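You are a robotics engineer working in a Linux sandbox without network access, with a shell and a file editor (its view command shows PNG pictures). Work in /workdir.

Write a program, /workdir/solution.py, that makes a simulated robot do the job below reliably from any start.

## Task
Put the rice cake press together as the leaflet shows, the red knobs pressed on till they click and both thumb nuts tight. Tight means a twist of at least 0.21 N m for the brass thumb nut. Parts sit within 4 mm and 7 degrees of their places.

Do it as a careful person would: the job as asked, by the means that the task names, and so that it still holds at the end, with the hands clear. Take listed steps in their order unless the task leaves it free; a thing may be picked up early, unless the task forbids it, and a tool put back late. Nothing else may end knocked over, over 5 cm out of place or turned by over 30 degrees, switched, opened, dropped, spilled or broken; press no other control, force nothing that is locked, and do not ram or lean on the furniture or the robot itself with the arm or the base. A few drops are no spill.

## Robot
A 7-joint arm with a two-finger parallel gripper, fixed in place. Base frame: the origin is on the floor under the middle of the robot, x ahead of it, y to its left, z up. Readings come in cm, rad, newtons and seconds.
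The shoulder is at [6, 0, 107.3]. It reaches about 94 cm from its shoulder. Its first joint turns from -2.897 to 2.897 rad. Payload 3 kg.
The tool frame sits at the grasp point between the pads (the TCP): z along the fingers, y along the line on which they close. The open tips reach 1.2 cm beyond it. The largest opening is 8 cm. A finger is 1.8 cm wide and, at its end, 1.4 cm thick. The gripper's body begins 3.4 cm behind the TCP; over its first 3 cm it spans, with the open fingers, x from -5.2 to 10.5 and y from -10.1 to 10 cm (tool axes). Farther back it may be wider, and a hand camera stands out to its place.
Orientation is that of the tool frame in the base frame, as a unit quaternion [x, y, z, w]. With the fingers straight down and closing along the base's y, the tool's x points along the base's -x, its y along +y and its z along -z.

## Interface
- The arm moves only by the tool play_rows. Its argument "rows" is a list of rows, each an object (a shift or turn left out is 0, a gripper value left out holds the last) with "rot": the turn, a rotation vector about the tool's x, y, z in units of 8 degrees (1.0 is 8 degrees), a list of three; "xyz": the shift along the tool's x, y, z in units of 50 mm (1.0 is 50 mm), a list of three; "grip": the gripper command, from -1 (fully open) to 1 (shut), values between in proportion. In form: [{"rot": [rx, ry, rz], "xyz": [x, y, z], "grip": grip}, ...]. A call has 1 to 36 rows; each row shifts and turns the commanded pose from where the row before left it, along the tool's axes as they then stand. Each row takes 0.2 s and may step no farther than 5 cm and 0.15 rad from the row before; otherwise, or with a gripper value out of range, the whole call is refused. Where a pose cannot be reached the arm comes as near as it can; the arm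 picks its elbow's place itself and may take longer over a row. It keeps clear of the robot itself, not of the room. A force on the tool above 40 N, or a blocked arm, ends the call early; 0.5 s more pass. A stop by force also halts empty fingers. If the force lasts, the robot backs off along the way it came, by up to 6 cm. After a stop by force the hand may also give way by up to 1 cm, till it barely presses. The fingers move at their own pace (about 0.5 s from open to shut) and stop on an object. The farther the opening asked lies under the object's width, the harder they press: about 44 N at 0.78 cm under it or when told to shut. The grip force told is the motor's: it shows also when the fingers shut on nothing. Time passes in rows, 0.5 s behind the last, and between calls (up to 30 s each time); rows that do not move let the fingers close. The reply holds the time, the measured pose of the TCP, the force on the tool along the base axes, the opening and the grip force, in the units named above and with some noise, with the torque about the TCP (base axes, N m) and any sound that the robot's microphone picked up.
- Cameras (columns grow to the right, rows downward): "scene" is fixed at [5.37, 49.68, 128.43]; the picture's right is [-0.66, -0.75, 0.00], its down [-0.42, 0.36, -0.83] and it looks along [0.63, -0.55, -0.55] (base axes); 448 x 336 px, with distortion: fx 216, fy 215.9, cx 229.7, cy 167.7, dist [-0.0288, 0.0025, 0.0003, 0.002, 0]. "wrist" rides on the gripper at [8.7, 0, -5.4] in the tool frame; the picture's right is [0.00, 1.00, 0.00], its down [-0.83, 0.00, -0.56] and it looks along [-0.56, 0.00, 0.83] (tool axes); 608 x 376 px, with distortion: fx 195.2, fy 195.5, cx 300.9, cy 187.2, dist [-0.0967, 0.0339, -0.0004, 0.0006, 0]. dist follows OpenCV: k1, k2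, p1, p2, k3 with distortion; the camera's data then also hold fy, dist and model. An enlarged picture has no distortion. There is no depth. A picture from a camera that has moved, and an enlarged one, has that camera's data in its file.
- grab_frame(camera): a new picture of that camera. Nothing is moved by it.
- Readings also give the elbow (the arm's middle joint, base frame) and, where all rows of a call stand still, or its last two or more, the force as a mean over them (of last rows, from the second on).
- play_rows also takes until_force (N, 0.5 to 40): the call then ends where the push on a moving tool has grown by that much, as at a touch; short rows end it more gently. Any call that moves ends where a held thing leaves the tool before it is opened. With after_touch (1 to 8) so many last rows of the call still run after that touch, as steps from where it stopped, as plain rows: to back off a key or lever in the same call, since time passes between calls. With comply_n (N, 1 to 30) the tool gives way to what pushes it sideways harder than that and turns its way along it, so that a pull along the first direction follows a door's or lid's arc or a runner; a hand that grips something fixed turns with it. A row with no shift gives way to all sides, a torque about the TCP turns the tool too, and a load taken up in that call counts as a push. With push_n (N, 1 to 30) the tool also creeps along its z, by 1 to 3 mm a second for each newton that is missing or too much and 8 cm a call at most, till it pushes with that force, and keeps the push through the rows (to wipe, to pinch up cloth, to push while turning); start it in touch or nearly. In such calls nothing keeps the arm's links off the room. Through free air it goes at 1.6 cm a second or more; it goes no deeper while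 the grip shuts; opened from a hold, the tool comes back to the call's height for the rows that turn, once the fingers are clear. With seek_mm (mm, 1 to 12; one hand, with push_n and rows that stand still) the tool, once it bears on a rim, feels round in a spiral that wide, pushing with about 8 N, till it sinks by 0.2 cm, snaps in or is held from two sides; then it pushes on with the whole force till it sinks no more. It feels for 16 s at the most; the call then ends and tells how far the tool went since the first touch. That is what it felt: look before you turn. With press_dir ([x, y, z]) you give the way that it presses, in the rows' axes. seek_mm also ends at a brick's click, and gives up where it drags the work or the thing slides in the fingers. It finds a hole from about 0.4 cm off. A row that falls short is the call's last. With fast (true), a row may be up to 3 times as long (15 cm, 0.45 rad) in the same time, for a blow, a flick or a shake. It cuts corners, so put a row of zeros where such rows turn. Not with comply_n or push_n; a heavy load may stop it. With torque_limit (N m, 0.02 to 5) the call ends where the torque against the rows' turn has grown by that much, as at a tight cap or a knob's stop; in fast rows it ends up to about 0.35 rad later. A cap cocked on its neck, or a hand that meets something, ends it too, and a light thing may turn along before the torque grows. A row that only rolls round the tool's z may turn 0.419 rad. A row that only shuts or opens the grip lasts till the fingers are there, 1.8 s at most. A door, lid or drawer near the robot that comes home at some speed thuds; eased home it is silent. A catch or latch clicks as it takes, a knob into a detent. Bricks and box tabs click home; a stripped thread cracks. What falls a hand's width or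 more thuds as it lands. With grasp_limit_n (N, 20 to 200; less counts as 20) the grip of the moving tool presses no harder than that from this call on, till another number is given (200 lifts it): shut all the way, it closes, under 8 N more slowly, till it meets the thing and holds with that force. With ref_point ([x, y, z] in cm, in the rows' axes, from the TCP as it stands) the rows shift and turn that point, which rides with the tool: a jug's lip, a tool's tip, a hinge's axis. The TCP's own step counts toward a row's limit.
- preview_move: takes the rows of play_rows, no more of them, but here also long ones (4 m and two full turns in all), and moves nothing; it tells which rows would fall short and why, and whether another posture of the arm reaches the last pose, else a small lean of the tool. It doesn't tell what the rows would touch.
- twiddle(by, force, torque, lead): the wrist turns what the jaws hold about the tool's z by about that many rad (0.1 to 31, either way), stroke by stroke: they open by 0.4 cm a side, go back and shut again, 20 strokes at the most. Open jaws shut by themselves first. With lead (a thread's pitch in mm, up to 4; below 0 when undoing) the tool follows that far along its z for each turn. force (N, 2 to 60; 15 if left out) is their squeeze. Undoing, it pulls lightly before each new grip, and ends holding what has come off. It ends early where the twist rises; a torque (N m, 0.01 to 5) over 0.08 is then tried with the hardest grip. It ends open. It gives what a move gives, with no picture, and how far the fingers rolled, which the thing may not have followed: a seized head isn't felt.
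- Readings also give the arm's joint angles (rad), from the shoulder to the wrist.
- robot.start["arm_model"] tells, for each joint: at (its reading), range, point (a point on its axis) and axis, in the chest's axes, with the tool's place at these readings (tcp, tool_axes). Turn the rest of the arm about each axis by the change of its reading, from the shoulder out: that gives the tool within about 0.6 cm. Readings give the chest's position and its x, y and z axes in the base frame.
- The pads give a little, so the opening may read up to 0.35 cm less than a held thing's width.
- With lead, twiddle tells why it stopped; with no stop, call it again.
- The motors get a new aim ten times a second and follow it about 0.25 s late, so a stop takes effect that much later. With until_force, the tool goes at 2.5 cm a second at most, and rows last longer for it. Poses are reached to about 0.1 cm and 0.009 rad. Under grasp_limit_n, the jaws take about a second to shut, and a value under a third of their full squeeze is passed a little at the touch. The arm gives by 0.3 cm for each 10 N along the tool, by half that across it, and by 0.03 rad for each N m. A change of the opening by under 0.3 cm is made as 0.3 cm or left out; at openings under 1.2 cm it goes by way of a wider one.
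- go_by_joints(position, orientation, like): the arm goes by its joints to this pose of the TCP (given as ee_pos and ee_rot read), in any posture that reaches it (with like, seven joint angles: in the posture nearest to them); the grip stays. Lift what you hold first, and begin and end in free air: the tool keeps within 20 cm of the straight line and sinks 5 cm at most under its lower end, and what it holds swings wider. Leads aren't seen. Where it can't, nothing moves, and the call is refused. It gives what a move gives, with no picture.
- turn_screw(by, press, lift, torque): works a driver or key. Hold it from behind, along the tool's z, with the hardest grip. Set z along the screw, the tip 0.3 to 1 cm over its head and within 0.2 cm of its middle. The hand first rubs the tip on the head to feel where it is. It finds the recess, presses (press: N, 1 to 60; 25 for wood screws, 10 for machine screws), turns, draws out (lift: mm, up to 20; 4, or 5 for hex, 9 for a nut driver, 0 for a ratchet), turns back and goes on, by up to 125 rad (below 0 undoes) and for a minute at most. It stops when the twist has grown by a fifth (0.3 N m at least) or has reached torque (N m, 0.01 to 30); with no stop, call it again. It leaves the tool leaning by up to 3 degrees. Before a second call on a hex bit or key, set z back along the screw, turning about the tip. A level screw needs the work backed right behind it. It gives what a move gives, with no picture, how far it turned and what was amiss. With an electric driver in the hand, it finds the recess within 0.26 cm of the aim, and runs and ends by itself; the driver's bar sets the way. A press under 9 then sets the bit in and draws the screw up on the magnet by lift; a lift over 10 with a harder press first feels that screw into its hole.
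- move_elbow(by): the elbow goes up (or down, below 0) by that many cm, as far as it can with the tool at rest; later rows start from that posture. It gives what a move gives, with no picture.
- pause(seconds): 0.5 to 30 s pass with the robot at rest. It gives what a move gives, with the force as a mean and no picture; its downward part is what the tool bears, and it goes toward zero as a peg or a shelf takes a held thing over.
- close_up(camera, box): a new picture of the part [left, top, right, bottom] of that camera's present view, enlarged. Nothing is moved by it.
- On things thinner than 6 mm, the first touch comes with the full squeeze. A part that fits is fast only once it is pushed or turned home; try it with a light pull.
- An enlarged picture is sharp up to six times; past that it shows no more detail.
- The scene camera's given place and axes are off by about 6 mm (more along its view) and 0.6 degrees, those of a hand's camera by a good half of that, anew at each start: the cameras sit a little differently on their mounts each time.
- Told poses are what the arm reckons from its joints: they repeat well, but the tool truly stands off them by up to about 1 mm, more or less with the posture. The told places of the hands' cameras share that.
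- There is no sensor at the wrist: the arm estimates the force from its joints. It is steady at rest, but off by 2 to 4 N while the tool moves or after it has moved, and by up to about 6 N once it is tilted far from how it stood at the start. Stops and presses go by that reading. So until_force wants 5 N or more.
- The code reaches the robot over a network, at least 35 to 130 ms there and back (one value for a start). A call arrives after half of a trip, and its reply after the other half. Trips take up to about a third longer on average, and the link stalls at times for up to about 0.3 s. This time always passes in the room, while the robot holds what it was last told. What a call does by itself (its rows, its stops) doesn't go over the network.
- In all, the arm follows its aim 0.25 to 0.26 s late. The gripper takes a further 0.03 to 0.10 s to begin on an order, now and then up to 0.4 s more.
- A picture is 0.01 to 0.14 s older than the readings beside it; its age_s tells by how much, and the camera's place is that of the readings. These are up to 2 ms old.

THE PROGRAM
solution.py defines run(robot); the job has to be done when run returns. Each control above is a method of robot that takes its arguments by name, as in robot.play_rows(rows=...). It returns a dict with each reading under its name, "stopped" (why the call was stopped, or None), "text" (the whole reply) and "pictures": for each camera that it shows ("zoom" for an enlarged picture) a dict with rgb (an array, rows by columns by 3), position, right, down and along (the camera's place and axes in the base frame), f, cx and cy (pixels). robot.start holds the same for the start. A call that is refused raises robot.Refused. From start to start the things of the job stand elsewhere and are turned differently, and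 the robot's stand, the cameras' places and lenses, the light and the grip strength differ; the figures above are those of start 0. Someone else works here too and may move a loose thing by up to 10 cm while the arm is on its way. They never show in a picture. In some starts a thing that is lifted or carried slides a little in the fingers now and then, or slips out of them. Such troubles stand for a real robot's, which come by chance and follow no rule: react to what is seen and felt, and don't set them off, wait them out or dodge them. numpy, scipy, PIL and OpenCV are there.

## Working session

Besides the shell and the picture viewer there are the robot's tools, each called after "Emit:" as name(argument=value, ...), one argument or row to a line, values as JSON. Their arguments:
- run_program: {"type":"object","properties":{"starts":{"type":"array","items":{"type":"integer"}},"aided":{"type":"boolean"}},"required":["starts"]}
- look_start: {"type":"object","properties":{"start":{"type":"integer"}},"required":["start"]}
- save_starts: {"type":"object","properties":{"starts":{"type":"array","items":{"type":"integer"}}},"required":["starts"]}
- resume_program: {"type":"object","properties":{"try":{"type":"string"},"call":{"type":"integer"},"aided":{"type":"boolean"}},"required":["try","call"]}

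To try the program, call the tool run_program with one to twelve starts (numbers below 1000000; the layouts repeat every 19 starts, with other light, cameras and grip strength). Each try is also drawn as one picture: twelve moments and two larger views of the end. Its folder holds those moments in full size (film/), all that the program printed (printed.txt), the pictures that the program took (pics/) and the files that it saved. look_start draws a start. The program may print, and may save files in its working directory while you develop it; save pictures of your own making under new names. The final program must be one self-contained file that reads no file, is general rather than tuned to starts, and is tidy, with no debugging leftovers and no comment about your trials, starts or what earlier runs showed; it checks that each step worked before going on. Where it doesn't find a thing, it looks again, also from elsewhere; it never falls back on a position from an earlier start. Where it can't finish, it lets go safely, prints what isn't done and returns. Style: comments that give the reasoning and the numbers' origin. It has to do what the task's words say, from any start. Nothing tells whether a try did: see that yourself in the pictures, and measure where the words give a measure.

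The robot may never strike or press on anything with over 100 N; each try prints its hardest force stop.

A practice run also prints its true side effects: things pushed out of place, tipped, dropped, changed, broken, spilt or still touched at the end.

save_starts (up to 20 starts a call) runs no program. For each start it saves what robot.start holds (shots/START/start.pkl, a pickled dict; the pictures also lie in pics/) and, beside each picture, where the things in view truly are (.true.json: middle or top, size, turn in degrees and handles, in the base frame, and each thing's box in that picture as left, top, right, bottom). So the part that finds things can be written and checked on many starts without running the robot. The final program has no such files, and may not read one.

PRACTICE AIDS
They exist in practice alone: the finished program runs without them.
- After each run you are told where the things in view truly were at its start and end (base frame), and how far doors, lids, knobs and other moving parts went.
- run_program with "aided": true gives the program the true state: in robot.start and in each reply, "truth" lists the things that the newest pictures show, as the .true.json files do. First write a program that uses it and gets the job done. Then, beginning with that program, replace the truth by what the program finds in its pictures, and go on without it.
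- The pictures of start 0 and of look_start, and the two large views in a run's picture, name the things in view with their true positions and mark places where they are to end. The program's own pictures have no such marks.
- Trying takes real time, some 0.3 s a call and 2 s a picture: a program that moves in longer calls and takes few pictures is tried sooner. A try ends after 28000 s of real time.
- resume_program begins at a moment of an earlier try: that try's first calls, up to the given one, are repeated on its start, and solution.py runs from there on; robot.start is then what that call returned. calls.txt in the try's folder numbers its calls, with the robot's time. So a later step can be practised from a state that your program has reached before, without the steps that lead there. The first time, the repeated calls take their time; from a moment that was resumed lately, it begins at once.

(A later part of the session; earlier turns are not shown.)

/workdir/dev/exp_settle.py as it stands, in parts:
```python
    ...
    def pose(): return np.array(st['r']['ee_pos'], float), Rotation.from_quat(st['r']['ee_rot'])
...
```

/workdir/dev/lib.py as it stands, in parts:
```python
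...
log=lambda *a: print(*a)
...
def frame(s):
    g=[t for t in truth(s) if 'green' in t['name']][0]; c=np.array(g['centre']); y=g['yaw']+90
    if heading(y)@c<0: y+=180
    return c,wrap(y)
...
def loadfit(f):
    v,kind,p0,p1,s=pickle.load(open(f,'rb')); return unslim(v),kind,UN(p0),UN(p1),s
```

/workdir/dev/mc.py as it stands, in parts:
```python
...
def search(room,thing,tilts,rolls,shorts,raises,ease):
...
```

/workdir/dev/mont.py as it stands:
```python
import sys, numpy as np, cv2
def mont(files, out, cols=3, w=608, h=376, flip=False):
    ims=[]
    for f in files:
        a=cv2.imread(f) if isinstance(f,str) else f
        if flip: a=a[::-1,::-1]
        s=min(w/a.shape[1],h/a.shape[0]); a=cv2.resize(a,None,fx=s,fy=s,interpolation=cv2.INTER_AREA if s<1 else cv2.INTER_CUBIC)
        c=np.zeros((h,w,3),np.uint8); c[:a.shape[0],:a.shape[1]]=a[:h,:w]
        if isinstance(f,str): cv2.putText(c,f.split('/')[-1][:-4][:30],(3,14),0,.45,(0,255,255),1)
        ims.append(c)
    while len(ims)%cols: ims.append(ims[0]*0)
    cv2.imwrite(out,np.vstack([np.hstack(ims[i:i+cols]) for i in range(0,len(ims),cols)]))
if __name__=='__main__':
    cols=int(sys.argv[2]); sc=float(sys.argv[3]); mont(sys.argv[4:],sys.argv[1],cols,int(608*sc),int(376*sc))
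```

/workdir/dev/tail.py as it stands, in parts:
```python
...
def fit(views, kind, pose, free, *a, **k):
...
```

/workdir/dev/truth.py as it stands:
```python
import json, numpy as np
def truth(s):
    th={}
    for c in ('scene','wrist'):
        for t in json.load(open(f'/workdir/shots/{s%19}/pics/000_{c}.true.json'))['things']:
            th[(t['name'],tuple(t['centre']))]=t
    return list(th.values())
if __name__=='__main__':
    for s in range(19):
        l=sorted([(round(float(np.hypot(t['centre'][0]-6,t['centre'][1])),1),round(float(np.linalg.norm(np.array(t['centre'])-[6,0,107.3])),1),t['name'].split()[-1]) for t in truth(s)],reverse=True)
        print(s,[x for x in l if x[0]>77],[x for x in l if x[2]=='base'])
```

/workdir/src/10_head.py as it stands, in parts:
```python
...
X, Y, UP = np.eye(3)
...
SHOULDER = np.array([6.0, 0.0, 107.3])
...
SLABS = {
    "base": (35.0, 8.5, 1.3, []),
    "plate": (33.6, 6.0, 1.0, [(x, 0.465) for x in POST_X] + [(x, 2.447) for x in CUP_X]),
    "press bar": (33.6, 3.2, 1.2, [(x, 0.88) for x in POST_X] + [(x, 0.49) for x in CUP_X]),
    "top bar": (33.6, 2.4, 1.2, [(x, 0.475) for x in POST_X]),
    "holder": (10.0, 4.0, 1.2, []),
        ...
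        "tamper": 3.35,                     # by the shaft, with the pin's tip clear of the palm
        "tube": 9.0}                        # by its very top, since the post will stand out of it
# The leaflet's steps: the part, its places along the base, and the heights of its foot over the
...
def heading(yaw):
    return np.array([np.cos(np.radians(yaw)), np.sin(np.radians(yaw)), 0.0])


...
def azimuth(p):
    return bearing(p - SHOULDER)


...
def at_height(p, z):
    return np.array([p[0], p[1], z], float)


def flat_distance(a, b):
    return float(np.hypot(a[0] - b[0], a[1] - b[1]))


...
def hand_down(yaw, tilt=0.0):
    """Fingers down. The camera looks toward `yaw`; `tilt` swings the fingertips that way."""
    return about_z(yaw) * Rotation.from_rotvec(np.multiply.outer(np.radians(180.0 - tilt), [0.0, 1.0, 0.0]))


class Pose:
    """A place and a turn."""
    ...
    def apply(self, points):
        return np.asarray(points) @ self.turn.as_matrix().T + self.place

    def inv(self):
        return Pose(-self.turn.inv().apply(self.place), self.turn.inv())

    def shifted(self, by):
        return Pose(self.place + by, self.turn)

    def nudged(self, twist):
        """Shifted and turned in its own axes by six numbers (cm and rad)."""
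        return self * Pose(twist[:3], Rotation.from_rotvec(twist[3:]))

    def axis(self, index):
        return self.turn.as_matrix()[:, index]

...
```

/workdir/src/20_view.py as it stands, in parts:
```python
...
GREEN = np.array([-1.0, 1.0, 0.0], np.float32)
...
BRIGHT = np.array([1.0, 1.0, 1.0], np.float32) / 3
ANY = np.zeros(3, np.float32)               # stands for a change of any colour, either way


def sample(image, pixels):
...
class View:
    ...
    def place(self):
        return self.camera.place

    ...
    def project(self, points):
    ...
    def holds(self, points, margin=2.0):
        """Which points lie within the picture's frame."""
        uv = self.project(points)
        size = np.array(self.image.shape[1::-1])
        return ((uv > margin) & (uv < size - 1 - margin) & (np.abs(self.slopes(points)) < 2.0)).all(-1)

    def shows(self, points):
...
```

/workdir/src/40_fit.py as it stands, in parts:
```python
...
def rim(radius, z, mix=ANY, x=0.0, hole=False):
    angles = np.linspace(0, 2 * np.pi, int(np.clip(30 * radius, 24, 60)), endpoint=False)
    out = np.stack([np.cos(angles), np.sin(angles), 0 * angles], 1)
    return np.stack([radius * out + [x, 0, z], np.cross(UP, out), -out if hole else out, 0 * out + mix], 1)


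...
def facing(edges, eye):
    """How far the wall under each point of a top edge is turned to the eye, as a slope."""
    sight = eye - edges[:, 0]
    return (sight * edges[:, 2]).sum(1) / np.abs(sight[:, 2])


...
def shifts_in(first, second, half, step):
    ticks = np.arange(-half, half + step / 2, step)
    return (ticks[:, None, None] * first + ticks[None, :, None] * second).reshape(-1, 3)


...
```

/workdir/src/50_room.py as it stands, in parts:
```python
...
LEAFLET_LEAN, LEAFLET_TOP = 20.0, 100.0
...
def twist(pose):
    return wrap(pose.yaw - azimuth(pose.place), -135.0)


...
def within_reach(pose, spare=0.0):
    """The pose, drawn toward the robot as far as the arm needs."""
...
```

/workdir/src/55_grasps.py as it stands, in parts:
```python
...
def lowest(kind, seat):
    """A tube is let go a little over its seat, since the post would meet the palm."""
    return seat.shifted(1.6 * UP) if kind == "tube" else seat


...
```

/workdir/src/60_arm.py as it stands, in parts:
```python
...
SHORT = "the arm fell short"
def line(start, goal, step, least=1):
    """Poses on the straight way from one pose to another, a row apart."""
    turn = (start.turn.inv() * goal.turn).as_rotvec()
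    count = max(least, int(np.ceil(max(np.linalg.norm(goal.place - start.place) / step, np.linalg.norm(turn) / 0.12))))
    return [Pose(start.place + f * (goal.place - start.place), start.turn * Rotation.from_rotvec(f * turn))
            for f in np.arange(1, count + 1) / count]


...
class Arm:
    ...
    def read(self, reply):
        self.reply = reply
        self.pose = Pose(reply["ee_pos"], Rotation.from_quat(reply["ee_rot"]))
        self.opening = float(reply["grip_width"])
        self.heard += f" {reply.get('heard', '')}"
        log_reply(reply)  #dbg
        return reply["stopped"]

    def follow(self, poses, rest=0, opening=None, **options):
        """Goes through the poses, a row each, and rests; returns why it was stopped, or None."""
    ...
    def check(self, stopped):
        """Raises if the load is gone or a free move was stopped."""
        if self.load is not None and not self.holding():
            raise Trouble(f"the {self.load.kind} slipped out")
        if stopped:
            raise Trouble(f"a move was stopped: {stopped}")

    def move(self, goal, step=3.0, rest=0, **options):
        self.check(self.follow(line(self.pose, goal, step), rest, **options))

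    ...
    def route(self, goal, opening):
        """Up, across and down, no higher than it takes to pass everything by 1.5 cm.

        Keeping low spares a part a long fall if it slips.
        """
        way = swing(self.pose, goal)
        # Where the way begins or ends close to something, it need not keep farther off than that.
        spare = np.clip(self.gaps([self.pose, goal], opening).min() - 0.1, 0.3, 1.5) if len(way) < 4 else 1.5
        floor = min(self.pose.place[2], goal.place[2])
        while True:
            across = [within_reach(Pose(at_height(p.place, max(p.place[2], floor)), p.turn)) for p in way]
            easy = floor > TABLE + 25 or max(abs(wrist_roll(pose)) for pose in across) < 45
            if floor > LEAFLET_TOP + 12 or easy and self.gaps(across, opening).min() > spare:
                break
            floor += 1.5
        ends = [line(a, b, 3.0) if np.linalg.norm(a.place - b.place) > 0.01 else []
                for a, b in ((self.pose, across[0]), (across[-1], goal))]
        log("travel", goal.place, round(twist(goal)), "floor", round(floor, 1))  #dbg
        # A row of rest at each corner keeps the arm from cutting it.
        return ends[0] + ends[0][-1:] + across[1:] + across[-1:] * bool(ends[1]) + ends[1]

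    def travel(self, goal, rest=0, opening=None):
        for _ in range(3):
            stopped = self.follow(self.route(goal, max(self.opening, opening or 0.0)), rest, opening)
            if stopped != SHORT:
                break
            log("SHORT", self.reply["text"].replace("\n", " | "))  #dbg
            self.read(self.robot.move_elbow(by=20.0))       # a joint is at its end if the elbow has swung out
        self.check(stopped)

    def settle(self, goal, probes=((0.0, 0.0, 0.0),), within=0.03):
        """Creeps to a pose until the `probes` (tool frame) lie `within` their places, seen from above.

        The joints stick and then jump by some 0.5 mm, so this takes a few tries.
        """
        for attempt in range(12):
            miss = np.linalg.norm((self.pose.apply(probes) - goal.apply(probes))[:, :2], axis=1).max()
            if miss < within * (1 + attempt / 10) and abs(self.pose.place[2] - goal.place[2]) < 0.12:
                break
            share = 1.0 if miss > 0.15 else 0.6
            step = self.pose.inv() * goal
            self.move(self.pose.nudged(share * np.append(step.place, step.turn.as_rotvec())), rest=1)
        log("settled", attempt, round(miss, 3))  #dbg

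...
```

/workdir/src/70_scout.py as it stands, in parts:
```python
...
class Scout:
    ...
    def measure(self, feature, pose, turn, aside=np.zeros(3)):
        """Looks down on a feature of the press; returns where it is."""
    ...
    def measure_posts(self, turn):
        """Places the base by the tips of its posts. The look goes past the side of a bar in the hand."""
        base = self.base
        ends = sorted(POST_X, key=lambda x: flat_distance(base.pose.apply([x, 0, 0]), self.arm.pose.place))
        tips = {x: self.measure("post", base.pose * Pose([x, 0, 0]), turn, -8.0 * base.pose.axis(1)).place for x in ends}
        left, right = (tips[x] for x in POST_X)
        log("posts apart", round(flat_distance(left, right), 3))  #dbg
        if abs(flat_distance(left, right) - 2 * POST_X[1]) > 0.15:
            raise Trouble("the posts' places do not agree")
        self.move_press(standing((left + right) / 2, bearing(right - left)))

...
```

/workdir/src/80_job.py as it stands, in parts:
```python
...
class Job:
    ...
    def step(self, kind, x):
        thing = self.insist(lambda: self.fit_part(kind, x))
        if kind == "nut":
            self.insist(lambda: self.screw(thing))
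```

```bash
cd /workdir; rm -rf src_bak4; cp -r src src_bak4; python3 - <<'E'
import re
def sub(f, a, b, n=1):
    s=open(f).read(); assert s.count(a)>=1, (f,a); open(f,'w').write(s.replace(a,b) if n==0 else s.replace(a,b,n))
# tube: deeper grip
sub('src/10_head.py','''"tube": 9.0}                        # by its very top, since the post will stand out of it''','''"tube": 8.0}                        # near its top, since the post will stand out of it''')
sub('src/55_grasps.py','seat.shifted(1.6 * UP) if kind == "tube"','seat.shifted(2.6 * UP) if kind == "tube"')
# the palm hides the picture's lower end
sub('src/20_view.py','''        """Which points lie within the picture's frame."""
        uv = self.project(points)
        size = np.array(self.image.shape[1::-1])
        return ((uv > margin) & (uv < size - 1 - margin) & (np.abs(self.slopes(points)) < 2.0)).all(-1)
''','''        """Which points lie within the picture's frame, and short of the palm, which fills its lower end."""
        uv, slopes = self.project(points), self.slopes(points)
        size = np.array(self.image.shape[1::-1])
        inside = ((uv > margin) & (uv < size - 1 - margin) & (np.abs(slopes) < 2.0)).all(-1)
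        return inside & (slopes[..., 1] < 0.7)
''')
sub('src/60_arm.py','''        for attempt in range(12):
            miss =''','''        aim = self.pose.place
        for attempt in range(12):
            miss =''')
sub('src/60_arm.py','''            self.move(self.pose.nudged(share * np.append(step.place, step.turn.as_rotvec())), rest=1)
''','''            aim = aim + share * (goal.place - self.pose.place)
            self.move(self.pose.nudged(share * np.append(step.place, step.turn.as_rotvec())), rest=1)
            if np.linalg.norm(aim - self.pose.place) > 0.25:        # it is held; more would only strain it
                self.move(self.pose.shifted(self.pose.place - aim), rest=1)
                log("HELD")  #dbg
                break
''')
sub('src/60_arm.py','''        log("travel", goal.place, round(twist(goal)), "floor", round(floor, 1))  #dbg''','''        log("travel", goal.place, round(twist(goal)), round(goal.tilt), "floor", round(floor, 1), "q", np.array(self.reply["joint angles"]))  #dbg''')
sub('src/60_arm.py','''    def travel(self, goal, rest=0, opening=None):
        for _ in range(3):
            stopped = self.follow(self.route(goal, max(self.opening, opening or 0.0)), rest, opening)
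            if stopped != SHORT:
                break
            log("SHORT", self.reply["text"].replace("\\n", " | "))  #dbg
            self.read(self.robot.move_elbow(by=20.0))       # a joint is at its end if the elbow has swung out
        self.check(stopped)
''','''    def unwind(self):
        """Brings the elbow back into the upright plane through the hand, if it has swung out of it.

        The first and third joints can wind against each other until one is at its end. The move by
        joints may sink by 5 cm, so it is made well over the leaflet's top.
        """
        if abs(self.reply["joint angles"][2]) < 0.9:
            return
        log("UNWIND", np.array(self.reply["joint angles"]))  #dbg
        height = max(self.pose.place[2], LEAFLET_TOP + 12.0)
        self.follow(line(self.pose, within_reach(Pose(at_height(self.pose.place, height), self.pose.turn), 3.0), 3.0))
        around, twisted = azimuth(self.pose.place), np.clip(twist(self.pose), -60.0, 150.0)
        if self.pose.place[2] > LEAFLET_TOP + 6.0:
            self.check(self.read(self.robot.go_by_joints(
                position=at_height(SHOULDER + 50.0 * heading(around), height).tolist(),
                orientation=hand_down(around + twisted).as_quat().tolist(),
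                like=[float(np.radians(around)), 0.1, 0.0, 1.7, 0.0, 1.3, float(-np.radians(twisted))])))
        log("UNWOUND", np.array(self.reply["joint angles"]), self.pose.place, twisted)  #dbg

    def travel(self, goal, rest=0, opening=None):
        for _ in range(3):
            if self.load is None or _:
                self.unwind()
            stopped = self.follow(self.route(goal, max(self.opening, opening or 0.0)), rest, opening)
            if stopped != SHORT:
                break
            log("SHORT", self.reply["text"].replace("\\n", " | "))  #dbg
            self.read(self.robot.move_elbow(by=20.0))
        self.check(stopped)
''')
sub('src/70_scout.py','''        tips = {x: self.measure("post", base.pose * Pose([x, 0, 0]), turn, -8.0 * base.pose.axis(1)).place for x in ends}''',
'''        # The camera is 12 cm over the post and about 5.3 cm over the bar, whose side it passes by 1.4 cm.
        aside = -(self.arm.width / 2 + 1.4) * 12.0 / 5.3 * base.pose.axis(1)
        tips = {x: self.measure("post", base.pose * Pose([x, 0, 0]), turn, aside).place for x in ends}''')
E
cat > dev/t15.py <<'E'
exec(open('/workdir/dev/lib.py').read())
# cup models
old=edges_of
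F=sorted(glob.glob('/workdir/runs/033*/fits/*measure_cup.pkl'))
def model(name):
    def e(kind,eye):
        if kind!='cup': return old(kind,eye)
        if name=='old': return old(kind,eye)
        r=float(name[1:])
        low=rim(r,0.0,GREEN,hole=True); top=rim(r,1.0,GREEN,hole=True)
        if name[0]=='b': return np.vstack([top,low[facing(low,eye)>0]])
        if name[0]=='l': return np.vstack([top[facing(top,eye)<=0],low[facing(low,eye)>0]])
    return e
R={}
for name in ('old','b2.447','l2.447','l2.42','l2.47','b2.43'):
    edges_of=model(name); R[name]=[]
    for f in F:
        v,k,p0,p1,s=loadfit(f); p,s=fit([v],k,p0,(0,1),shifts_in(X,Y,.7,.04)); R[name].append([*(p.place-p0.place)[:2],s])
    r=np.array(R[name]); print(name,'sup',np.percentile(r[:,2],[0,10,50]),'rms vs base',np.sqrt((r[:,:2]**2).sum(1).mean()),'diff old',np.abs(r-np.array(R['old']))[:,:2].max())
E
python3 dev/t15.py; grep -h "joint angles\|SHORT" runs/033_start2/log.txt | head -1 | cut -c1-200; python3 - <<'E'
import numpy as np
from scipy.spatial.transform import Rotation as R
r=R.from_quat([0.995, 0.079, 0.06, -0.004]).as_matrix(); print(np.degrees(np.arctan2(r[1,1],r[0,1]))-90)
E
```

```text
old sup [0.4   0.613 0.717] rms vs base 0.06959251194835389 diff old 0.0
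b2.447 sup [0.2   0.367 0.442] rms vs base 0.06982359051543813 diff old 0.031980482864469195
l2.447 sup [0.15  0.19  0.283] rms vs base 0.20696406722297306 diff old 0.4855753628086319
l2.42 sup [0.133 0.167 0.283] rms vs base 0.21720131238891097 diff old 0.4706226204895252
l2.47 sup [0.183 0.217 0.3  ] rms vs base 0.21914775686126947 diff old 0.4643033696089063
b2.43 sup [0.158 0.2   0.267] rms vs base 0.08038812532244145 diff old 0.0914973745260994
 179   356 SHORT t: 355.6 | ee_pos: [37.91, 48.14, 97.05] | ee_rot: [0.995, 0.08, 0.061, -0.003] | force: [0.5, -1.3, 0.5] | moment: [0.16, -0.14, 0.23] | grip_width: 8.0 | finger_force: 0.1 | joint a
-170.92606875416266
```

```bash
cd /workdir; grep -h -A3 -E "SOUGHT (top|nut|plate|press)" runs/02[0-9]*/log.txt runs/033*/log.txt | grep -E "SOUGHT|home|thread" | cut -c1-130; grep -h -E "after (tube|nut|plate|press|top|knob|tamper|ring)" runs/033*/log.txt | python3 -c "
import sys,re,numpy as np,collections
d=collections.defaultdict(list)
for l in sys.stdin:
    m=re.search(r'after (.*?) \[(.*)\] (.*)',l); d[m[1]].append([*map(float,m[2].split()),float(m[3])])
for k,v in d.items():
    v=np.array(v); print(k,len(v),'z',np.percentile(v[:,2],[0,10,50,90,100]).round(2),'sup',np.percentile(v[:,3],[0,10,50]).round(2))
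"; grep -h -E "after nut|fingers rolled" runs/033_start3/log.txt | cut -c1-200
```

```text
 575   969 SOUGHT top bar [-0.29  0.1   0.01] [ 0.04  2.8  -0.28] stopped in row 3: it sank and bears again, or is held from two s
 577   971 home top bar 0.0 0.07 [-0.1, 1.6, 1.1]
 600  1001 SOUGHT nut [-0.06  0.04  0.73] [ 0.06 -0.11  0.31] stopped in row 3: it sank and bears again, or is held from two sides
 602  1004 home nut 0.0 0.78 [1.3, 1.9, 1.6]
 647  1217 SOUGHT nut [0.07 0.1  0.76] [ 0.16 -0.14 -0.13] stopped in row 3: it sank and bears again, or is held from two sides; t
 649  1219 home nut 0.0 0.81 [2.0, 1.7, 2.4]
 516   834 SOUGHT top bar [ 0.15 -0.04  0.02] [ 0.05  1.02 -0.34] stopped in row 3: it sank and bears again, or is held from two s
 518   836 home top bar 0.0 0.08 [0.2, 1.4, 2.4]
 374   655 SOUGHT press bar [0.   0.05 0.01] [ 0.16  0.1  -0.03] stopped in row 3: it sank and bears again, or is held from two si
 376   657 home press bar 0.0 0.06 [-0.8, -0.5, 3.0]
 615  1251 SOUGHT nut [-0.02 -0.02  0.74] [-0.28 -0.1   0.16] stopped in row 3: it sank and bears again, or is held from two sides
 617  1254 home nut 0.0 0.79 [0.9, -1.8, 3.2]
plate 11 z [-0.07 -0.05 -0.01  0.02  0.05] sup [0.49 0.56 0.74]
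ring 42 z [-0.11 -0.06  0.    0.06  0.24] sup [0.57 0.62 0.74]
tamper 38 z [-0.06 -0.02  0.04  0.1   0.16] sup [0.66 0.75 0.79]
tube 16 z [-0.07 -0.06  0.    0.11  0.15] sup [0.75 0.78 0.86]
press bar 5 z [-0.02 -0.01  0.01  0.06  0.07] sup [0.52 0.54 0.7 ]
knob 20 z [-0.02 -0.01  0.04  0.09  0.14] sup [0.57 0.63 0.9 ]
top bar 5 z [-0.13 -0.11 -0.06 -0.05 -0.05] sup [0.79 0.8  0.84]
nut 48 z [-0.07 -0.04  0.38  0.74  0.76] sup [0.31 0.61 0.7 ]
 531   893 after nut [-0.   -0.03  0.76] 0.71
 532   893 after nut [ 0.   -0.03  0.75] 0.71
 533   956    !  [71.29, 23.08, 89.18] [0.0, -0.2, 2.3] 4.34 {'fingers rolled': 19.373, 'strokes': 7}
 534   956 after nut [ 0.   -0.06  0.35] 0.61
 536  1035    ! the twist at the wrist rose to the torque asked for [71.26, 23.16, 88.73] [0.2, -0.6, 2.5] 4.32 {'fingers rolled': 18.256, 'strokes': 8}
 537  1035 after nut [-0.   -0.03 -0.04] 0.69
 586  1113 after nut [0.   0.04 0.73] 0.61
 587  1113 after nut [-0.    0.04  0.73] 0.64
 588  1178    !  [69.85, -7.28, 89.01] [0.1, -0.9, 2.5] 4.25 {'fingers rolled': 19.722, 'strokes': 7}
 589  1178 after nut [ 0.   -0.04  0.38] 0.74
 591  1239    !  [69.83, -7.26, 88.75] [0.0, 0.9, 1.4] 4.25 {'fingers rolled': 15.708, 'strokes': 6}
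 592  1239 after nut [ 0.   -0.07  0.08] 0.69
 597  1267    ! the twist at the wrist rose to the torque asked for [69.86, -7.26, 88.75] [-0.2, -1.0, 1.2] 4.3 {'fingers rolled': 2.601, 'strokes': 3}
 598  1267 after nut [-0.   -0.06 -0.01] 0.78
```

```bash
cd /workdir; python3 dev/mont.py v/m.png 3 0.7 runs/033_start9/fits/03{34,41,48,95}_see*.jpg runs/033_start6/fits/0330_see*.jpg runs/033_start11/fits/0058_see*.jpg; grep -v -E "seen |slab " runs/033_start9/log.txt | awk '$1>=327 && $1<=343' | cut -c1-150
```

```text
 328   566 last look [-0.02 -0.    0.  ] 0.95
 330   568 settled 2 0.022
 332   571 settled 1 0.042
 333   572 gripped press bar 3.16 37.1
 334   572 hold press bar [-0.01 -0.02 -0.02] -0.2 0.97 3.16
 335   574 travel [64.28 31.31 95.82] -73 floor 76.0
 337   576 measured post [64.16 42.76 73.  ] [-0.07  0.05] 0.85 from [-6.1 -5.1 12. ]
 337   576 travel [42.87 52.89 95.82] -100 floor 95.8
 339   579 measured post [42.16 63.86 73.  ] [-0.66 -0.44] 0.56 from [-6.3 -5.3 12.1]
 339   579 posts apart 30.482
 339   579 aim press bar -94 0 1.5
 339   579 travel [53.15 53.32 92.14] -92 floor 92.1
 341   581 hold press bar [ 0.02  0.   -0.02] -0.0 0.98 3.16
 341   581 shift 0.01 
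 342   582 settled 0 0.035
 343   585 thread press bar 9.9 left 0.07 moved [0.01 0.02] [0.2, 0.5, 3.1] [0.14, 0.12, 0.04]
```

View /workdir/v/m.png

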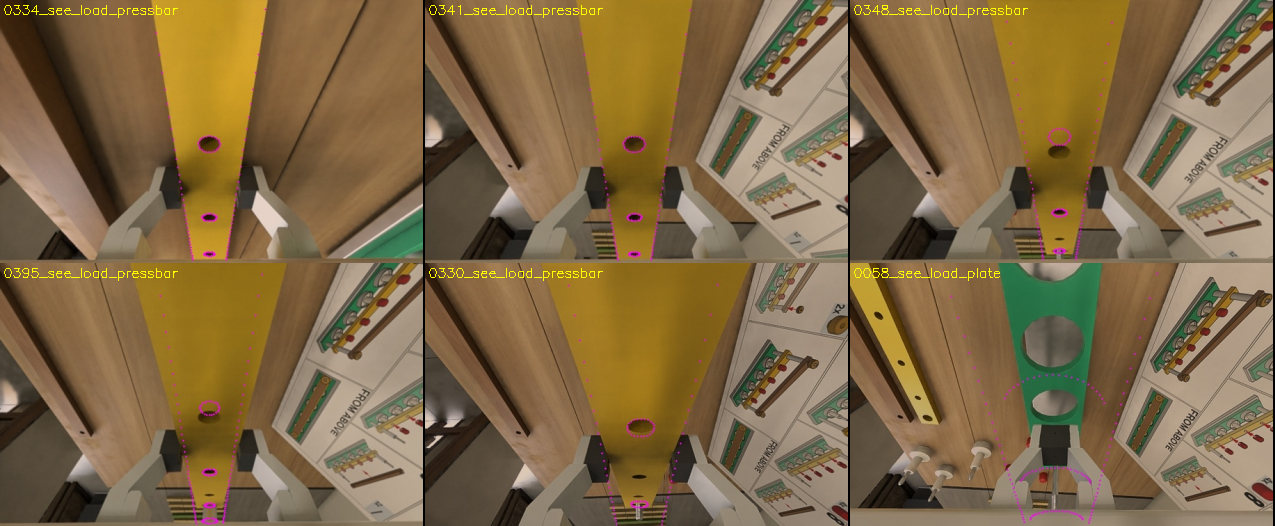

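```bash
cd /workdir; cat > dev/t16.py <<'E'
exec(open('/workdir/dev/lib.py').read())
F=sorted(glob.glob('/workdir/runs/033*/fits/*measure_post.pkl')); R=[]
for f in F:
    v,k,p0,p1,s=loadfit(f); R.append((s,flat_distance(p0.place,p1.place),f))
print(len(R),np.percentile([r[0] for r in R],[0,5,10,25,50]),np.percentile([r[1] for r in R],[50,90,95,100]))
sel=sorted(R)[:5]+sorted(R,key=lambda r:-r[1])[:3]
for r in sel: print(r)
os.system('python3 dev/mont.py v/m.png 4 0.55 '+' '.join(r[2][:-3]+'jpg' for r in sel))
E
python3 dev/t16.py
```

```text
84 [0.396 0.581 0.771 0.849 0.917] [0.049 0.157 0.2   0.79 ]
(0.3958333333333333, 0.1056057633513805, '/workdir/runs/033_start8/fits/0036_measure_post.pkl')
(0.4791666666666667, 0.0858706907236277, '/workdir/runs/033_start8/fits/0066_measure_post.pkl')
(0.5208333333333334, 0.07293594102968574, '/workdir/runs/033_start8/fits/0555_measure_post.pkl')
(0.5416666666666666, 0.06841685322527083, '/workdir/runs/033_start8/fits/0064_measure_post.pkl')
(0.5625, 0.7900137637384034, '/workdir/runs/033_start9/fits/0339_measure_post.pkl')
(0.5625, 0.7900137637384034, '/workdir/runs/033_start9/fits/0339_measure_post.pkl')
(1.0, 0.624521724756343, '/workdir/runs/033_start7/fits/0609_measure_post.pkl')
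(0.8541666666666666, 0.24772533871043914, '/workdir/runs/033_start9/fits/0047_measure_post.pkl')
```

View /workdir/v/m.png

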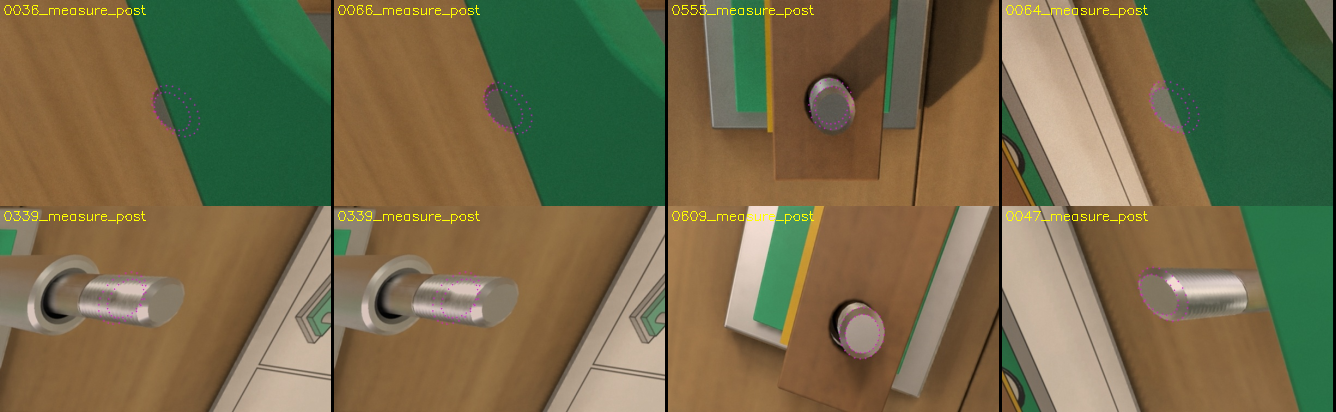

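```bash
cd /workdir; python3 - <<'E'
def sub(f, a, b, n=1):
    s=open(f).read(); assert s.count(a)>=1, (f,a); open(f,'w').write(s.replace(a,b) if n==0 else s.replace(a,b,n))
sub('src/20_view.py','''        """Which points lie within the picture's frame, and short of the palm, which fills its lower end."""
        uv, slopes = self.project(points), self.slopes(points)
        size = np.array(self.image.shape[1::-1])
        inside = ((uv > margin) & (uv < size - 1 - margin) & (np.abs(slopes) < 2.0)).all(-1)
        return inside & (slopes[..., 1] < 0.7)
''','''        """Which points lie within the picture's frame, and short of the palm, which fills its lower end."""
        uv, slopes = self.project(points), self.slopes(points)
        size = np.array(self.image.shape[1::-1])
        palm = np.inf if self.tool is None else self.slopes(self.tool.apply(PALM_EDGE))[1]
        return ((uv > margin) & (uv < size - 1 - margin) & (np.abs(slopes) < 2.0)).all(-1) & (slopes[..., 1] < palm)
''')
sub('src/20_view.py','''ANY = np.zeros(3, np.float32)               # stands for a change of any colour, either way
''','''ANY = np.zeros(3, np.float32)               # stands for a change of any colour, either way
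PALM_EDGE = (2.6, 0.0, -3.2)                # in the tool frame, with 2 mm to spare
''')
E
cat > dev/t17.py <<'E'
exec(open('/workdir/dev/lib.py').read())
import collections
D=collections.defaultdict(list)
for s in range(12):
    F=sorted(glob.glob(f'/workdir/runs/033_start{s}/fits/*.pkl')); sight=None; prev=''
    for f in F:
        if 'see_load' in f:
            v,k,p0,p1,s0=loadfit(f)
            first='_take_' in prev
            exp=p0 if first else v.tool*sight
            free=(1,2,4) if k in SLABS else (1,2)
            best=max((fit([v],k,exp.nudged(np.array([0,0,0,0,np.radians(a),0])),free,np.outer(np.arange(-1.3,.6,.05),exp.axis(2))) for a in ((0,) if k not in SLABS else (0,-4,4,-8,8,-12,12))),key=lambda r:r[1])
            p,sup=best; c=exp.inv()*p
            if first: sight=v.tool.inv()*p
            D[k,first].append((s,os.path.basename(f)[:4],round(c.place[2],2),round(c.turn.as_rotvec(degrees=True)[1],1),round(sup,2)))
        prev=f
for (k,first),l in sorted(D.items()):
    a=np.array([x[2:] for x in l]); print(k,first,len(l),'z',np.percentile(a[:,0],[10,50,90]),'lean',np.percentile(a[:,1],[10,50,90]),'sup',np.percentile(a[:,2],[0,10,50]),[(x[0],x[1],*map(float,x[2:])) for x in l if not first and (abs(x[2])>.1 or abs(x[3])>.5)])
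E
python3 dev/t17.py
```

```text
knob False 27 z [-0.03   0.     0.014] lean [0. 0. 0.] sup [0.45  0.636 0.82 ] [(7, '0456', -0.26, 0.0, 0.86)]
knob True 27 z [-0.03   0.01   0.072] lean [0. 0. 0.] sup [0.59  0.668 0.81 ] []
nut False 13 z [-0.01  0.   -0.  ] lean [0. 0. 0.] sup [0.52  0.662 0.83 ] []
nut True 13 z [-0.046  0.     0.03 ] lean [0. 0. 0.] sup [0.71  0.726 0.83 ] []
plate False 14 z [-0.057 -0.01  -0.   ] lean [-0.27 -0.1   0.1 ] sup [0.07  0.632 0.915] [(11, '0058', -0.82, 13.2, 0.07)]
plate True 13 z [-0.028 -0.01   0.03 ] lean [-0.18  0.    0.36] sup [0.64  0.774 0.91 ] []
press bar False 14 z [-0.017  0.     0.084] lean [-0.17  0.1  10.04] sup [0.23  0.786 0.92 ] [(1, '0347', 0.43, 10.1, 0.94), (6, '0330', 0.09, 12.5, 0.78), (9, '0348', -0.01, 6.6, 0.98), (9, '0351', -1.08, -13.4, 0.23), (9, '0395', 0.06, 9.9, 0.95)]
press bar True 9 z [-0.02   0.05   0.084] lean [-0.2   0.3   0.62] sup [0.73  0.786 0.87 ] []
ring False 47 z [-0.03   0.     0.024] lean [0. 0. 0.] sup [0.51  0.606 0.72 ] [(7, '0153', 0.23, 0.0, 0.51)]
ring True 50 z [-0.051  0.01   0.06 ] lean [0. 0. 0.] sup [0.56  0.589 0.7  ] []
tamper False 40 z [-0.011  0.     0.011] lean [0. 0. 0.] sup [0.36  0.689 0.8  ] [(7, '0204', -0.86, 0.0, 0.81)]
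tamper True 42 z [-0.069  0.015  0.08 ] lean [0. 0. 0.] sup [0.34  0.64  0.795] []
top bar False 5 z [-0.21  0.    0.03] lean [-0.82 -0.3   1.38] sup [0.8   0.828 0.88 ] [(1, '0571', -0.03, -1.1, 0.8), (3, '0497', -0.33, 2.5, 0.87)]
top bar True 5 z [-0.116 -0.03   0.046] lean [-1.48  0.5   0.6 ] sup [0.85  0.858 0.88 ] []
tube False 25 z [-0.01   0.01   0.134] lean [0. 0. 0.] sup [0.58 0.64 0.8 ] [(1, '0272', 0.21, 0.0, 0.64), (3, '0293', 0.19, 0.0, 0.83), (8, '0266', 0.28, 0.0, 0.68)]
tube True 21 z [-0.04  0.01  0.06] lean [0. 0. 0.] sup [0.44 0.62 0.72] []
```

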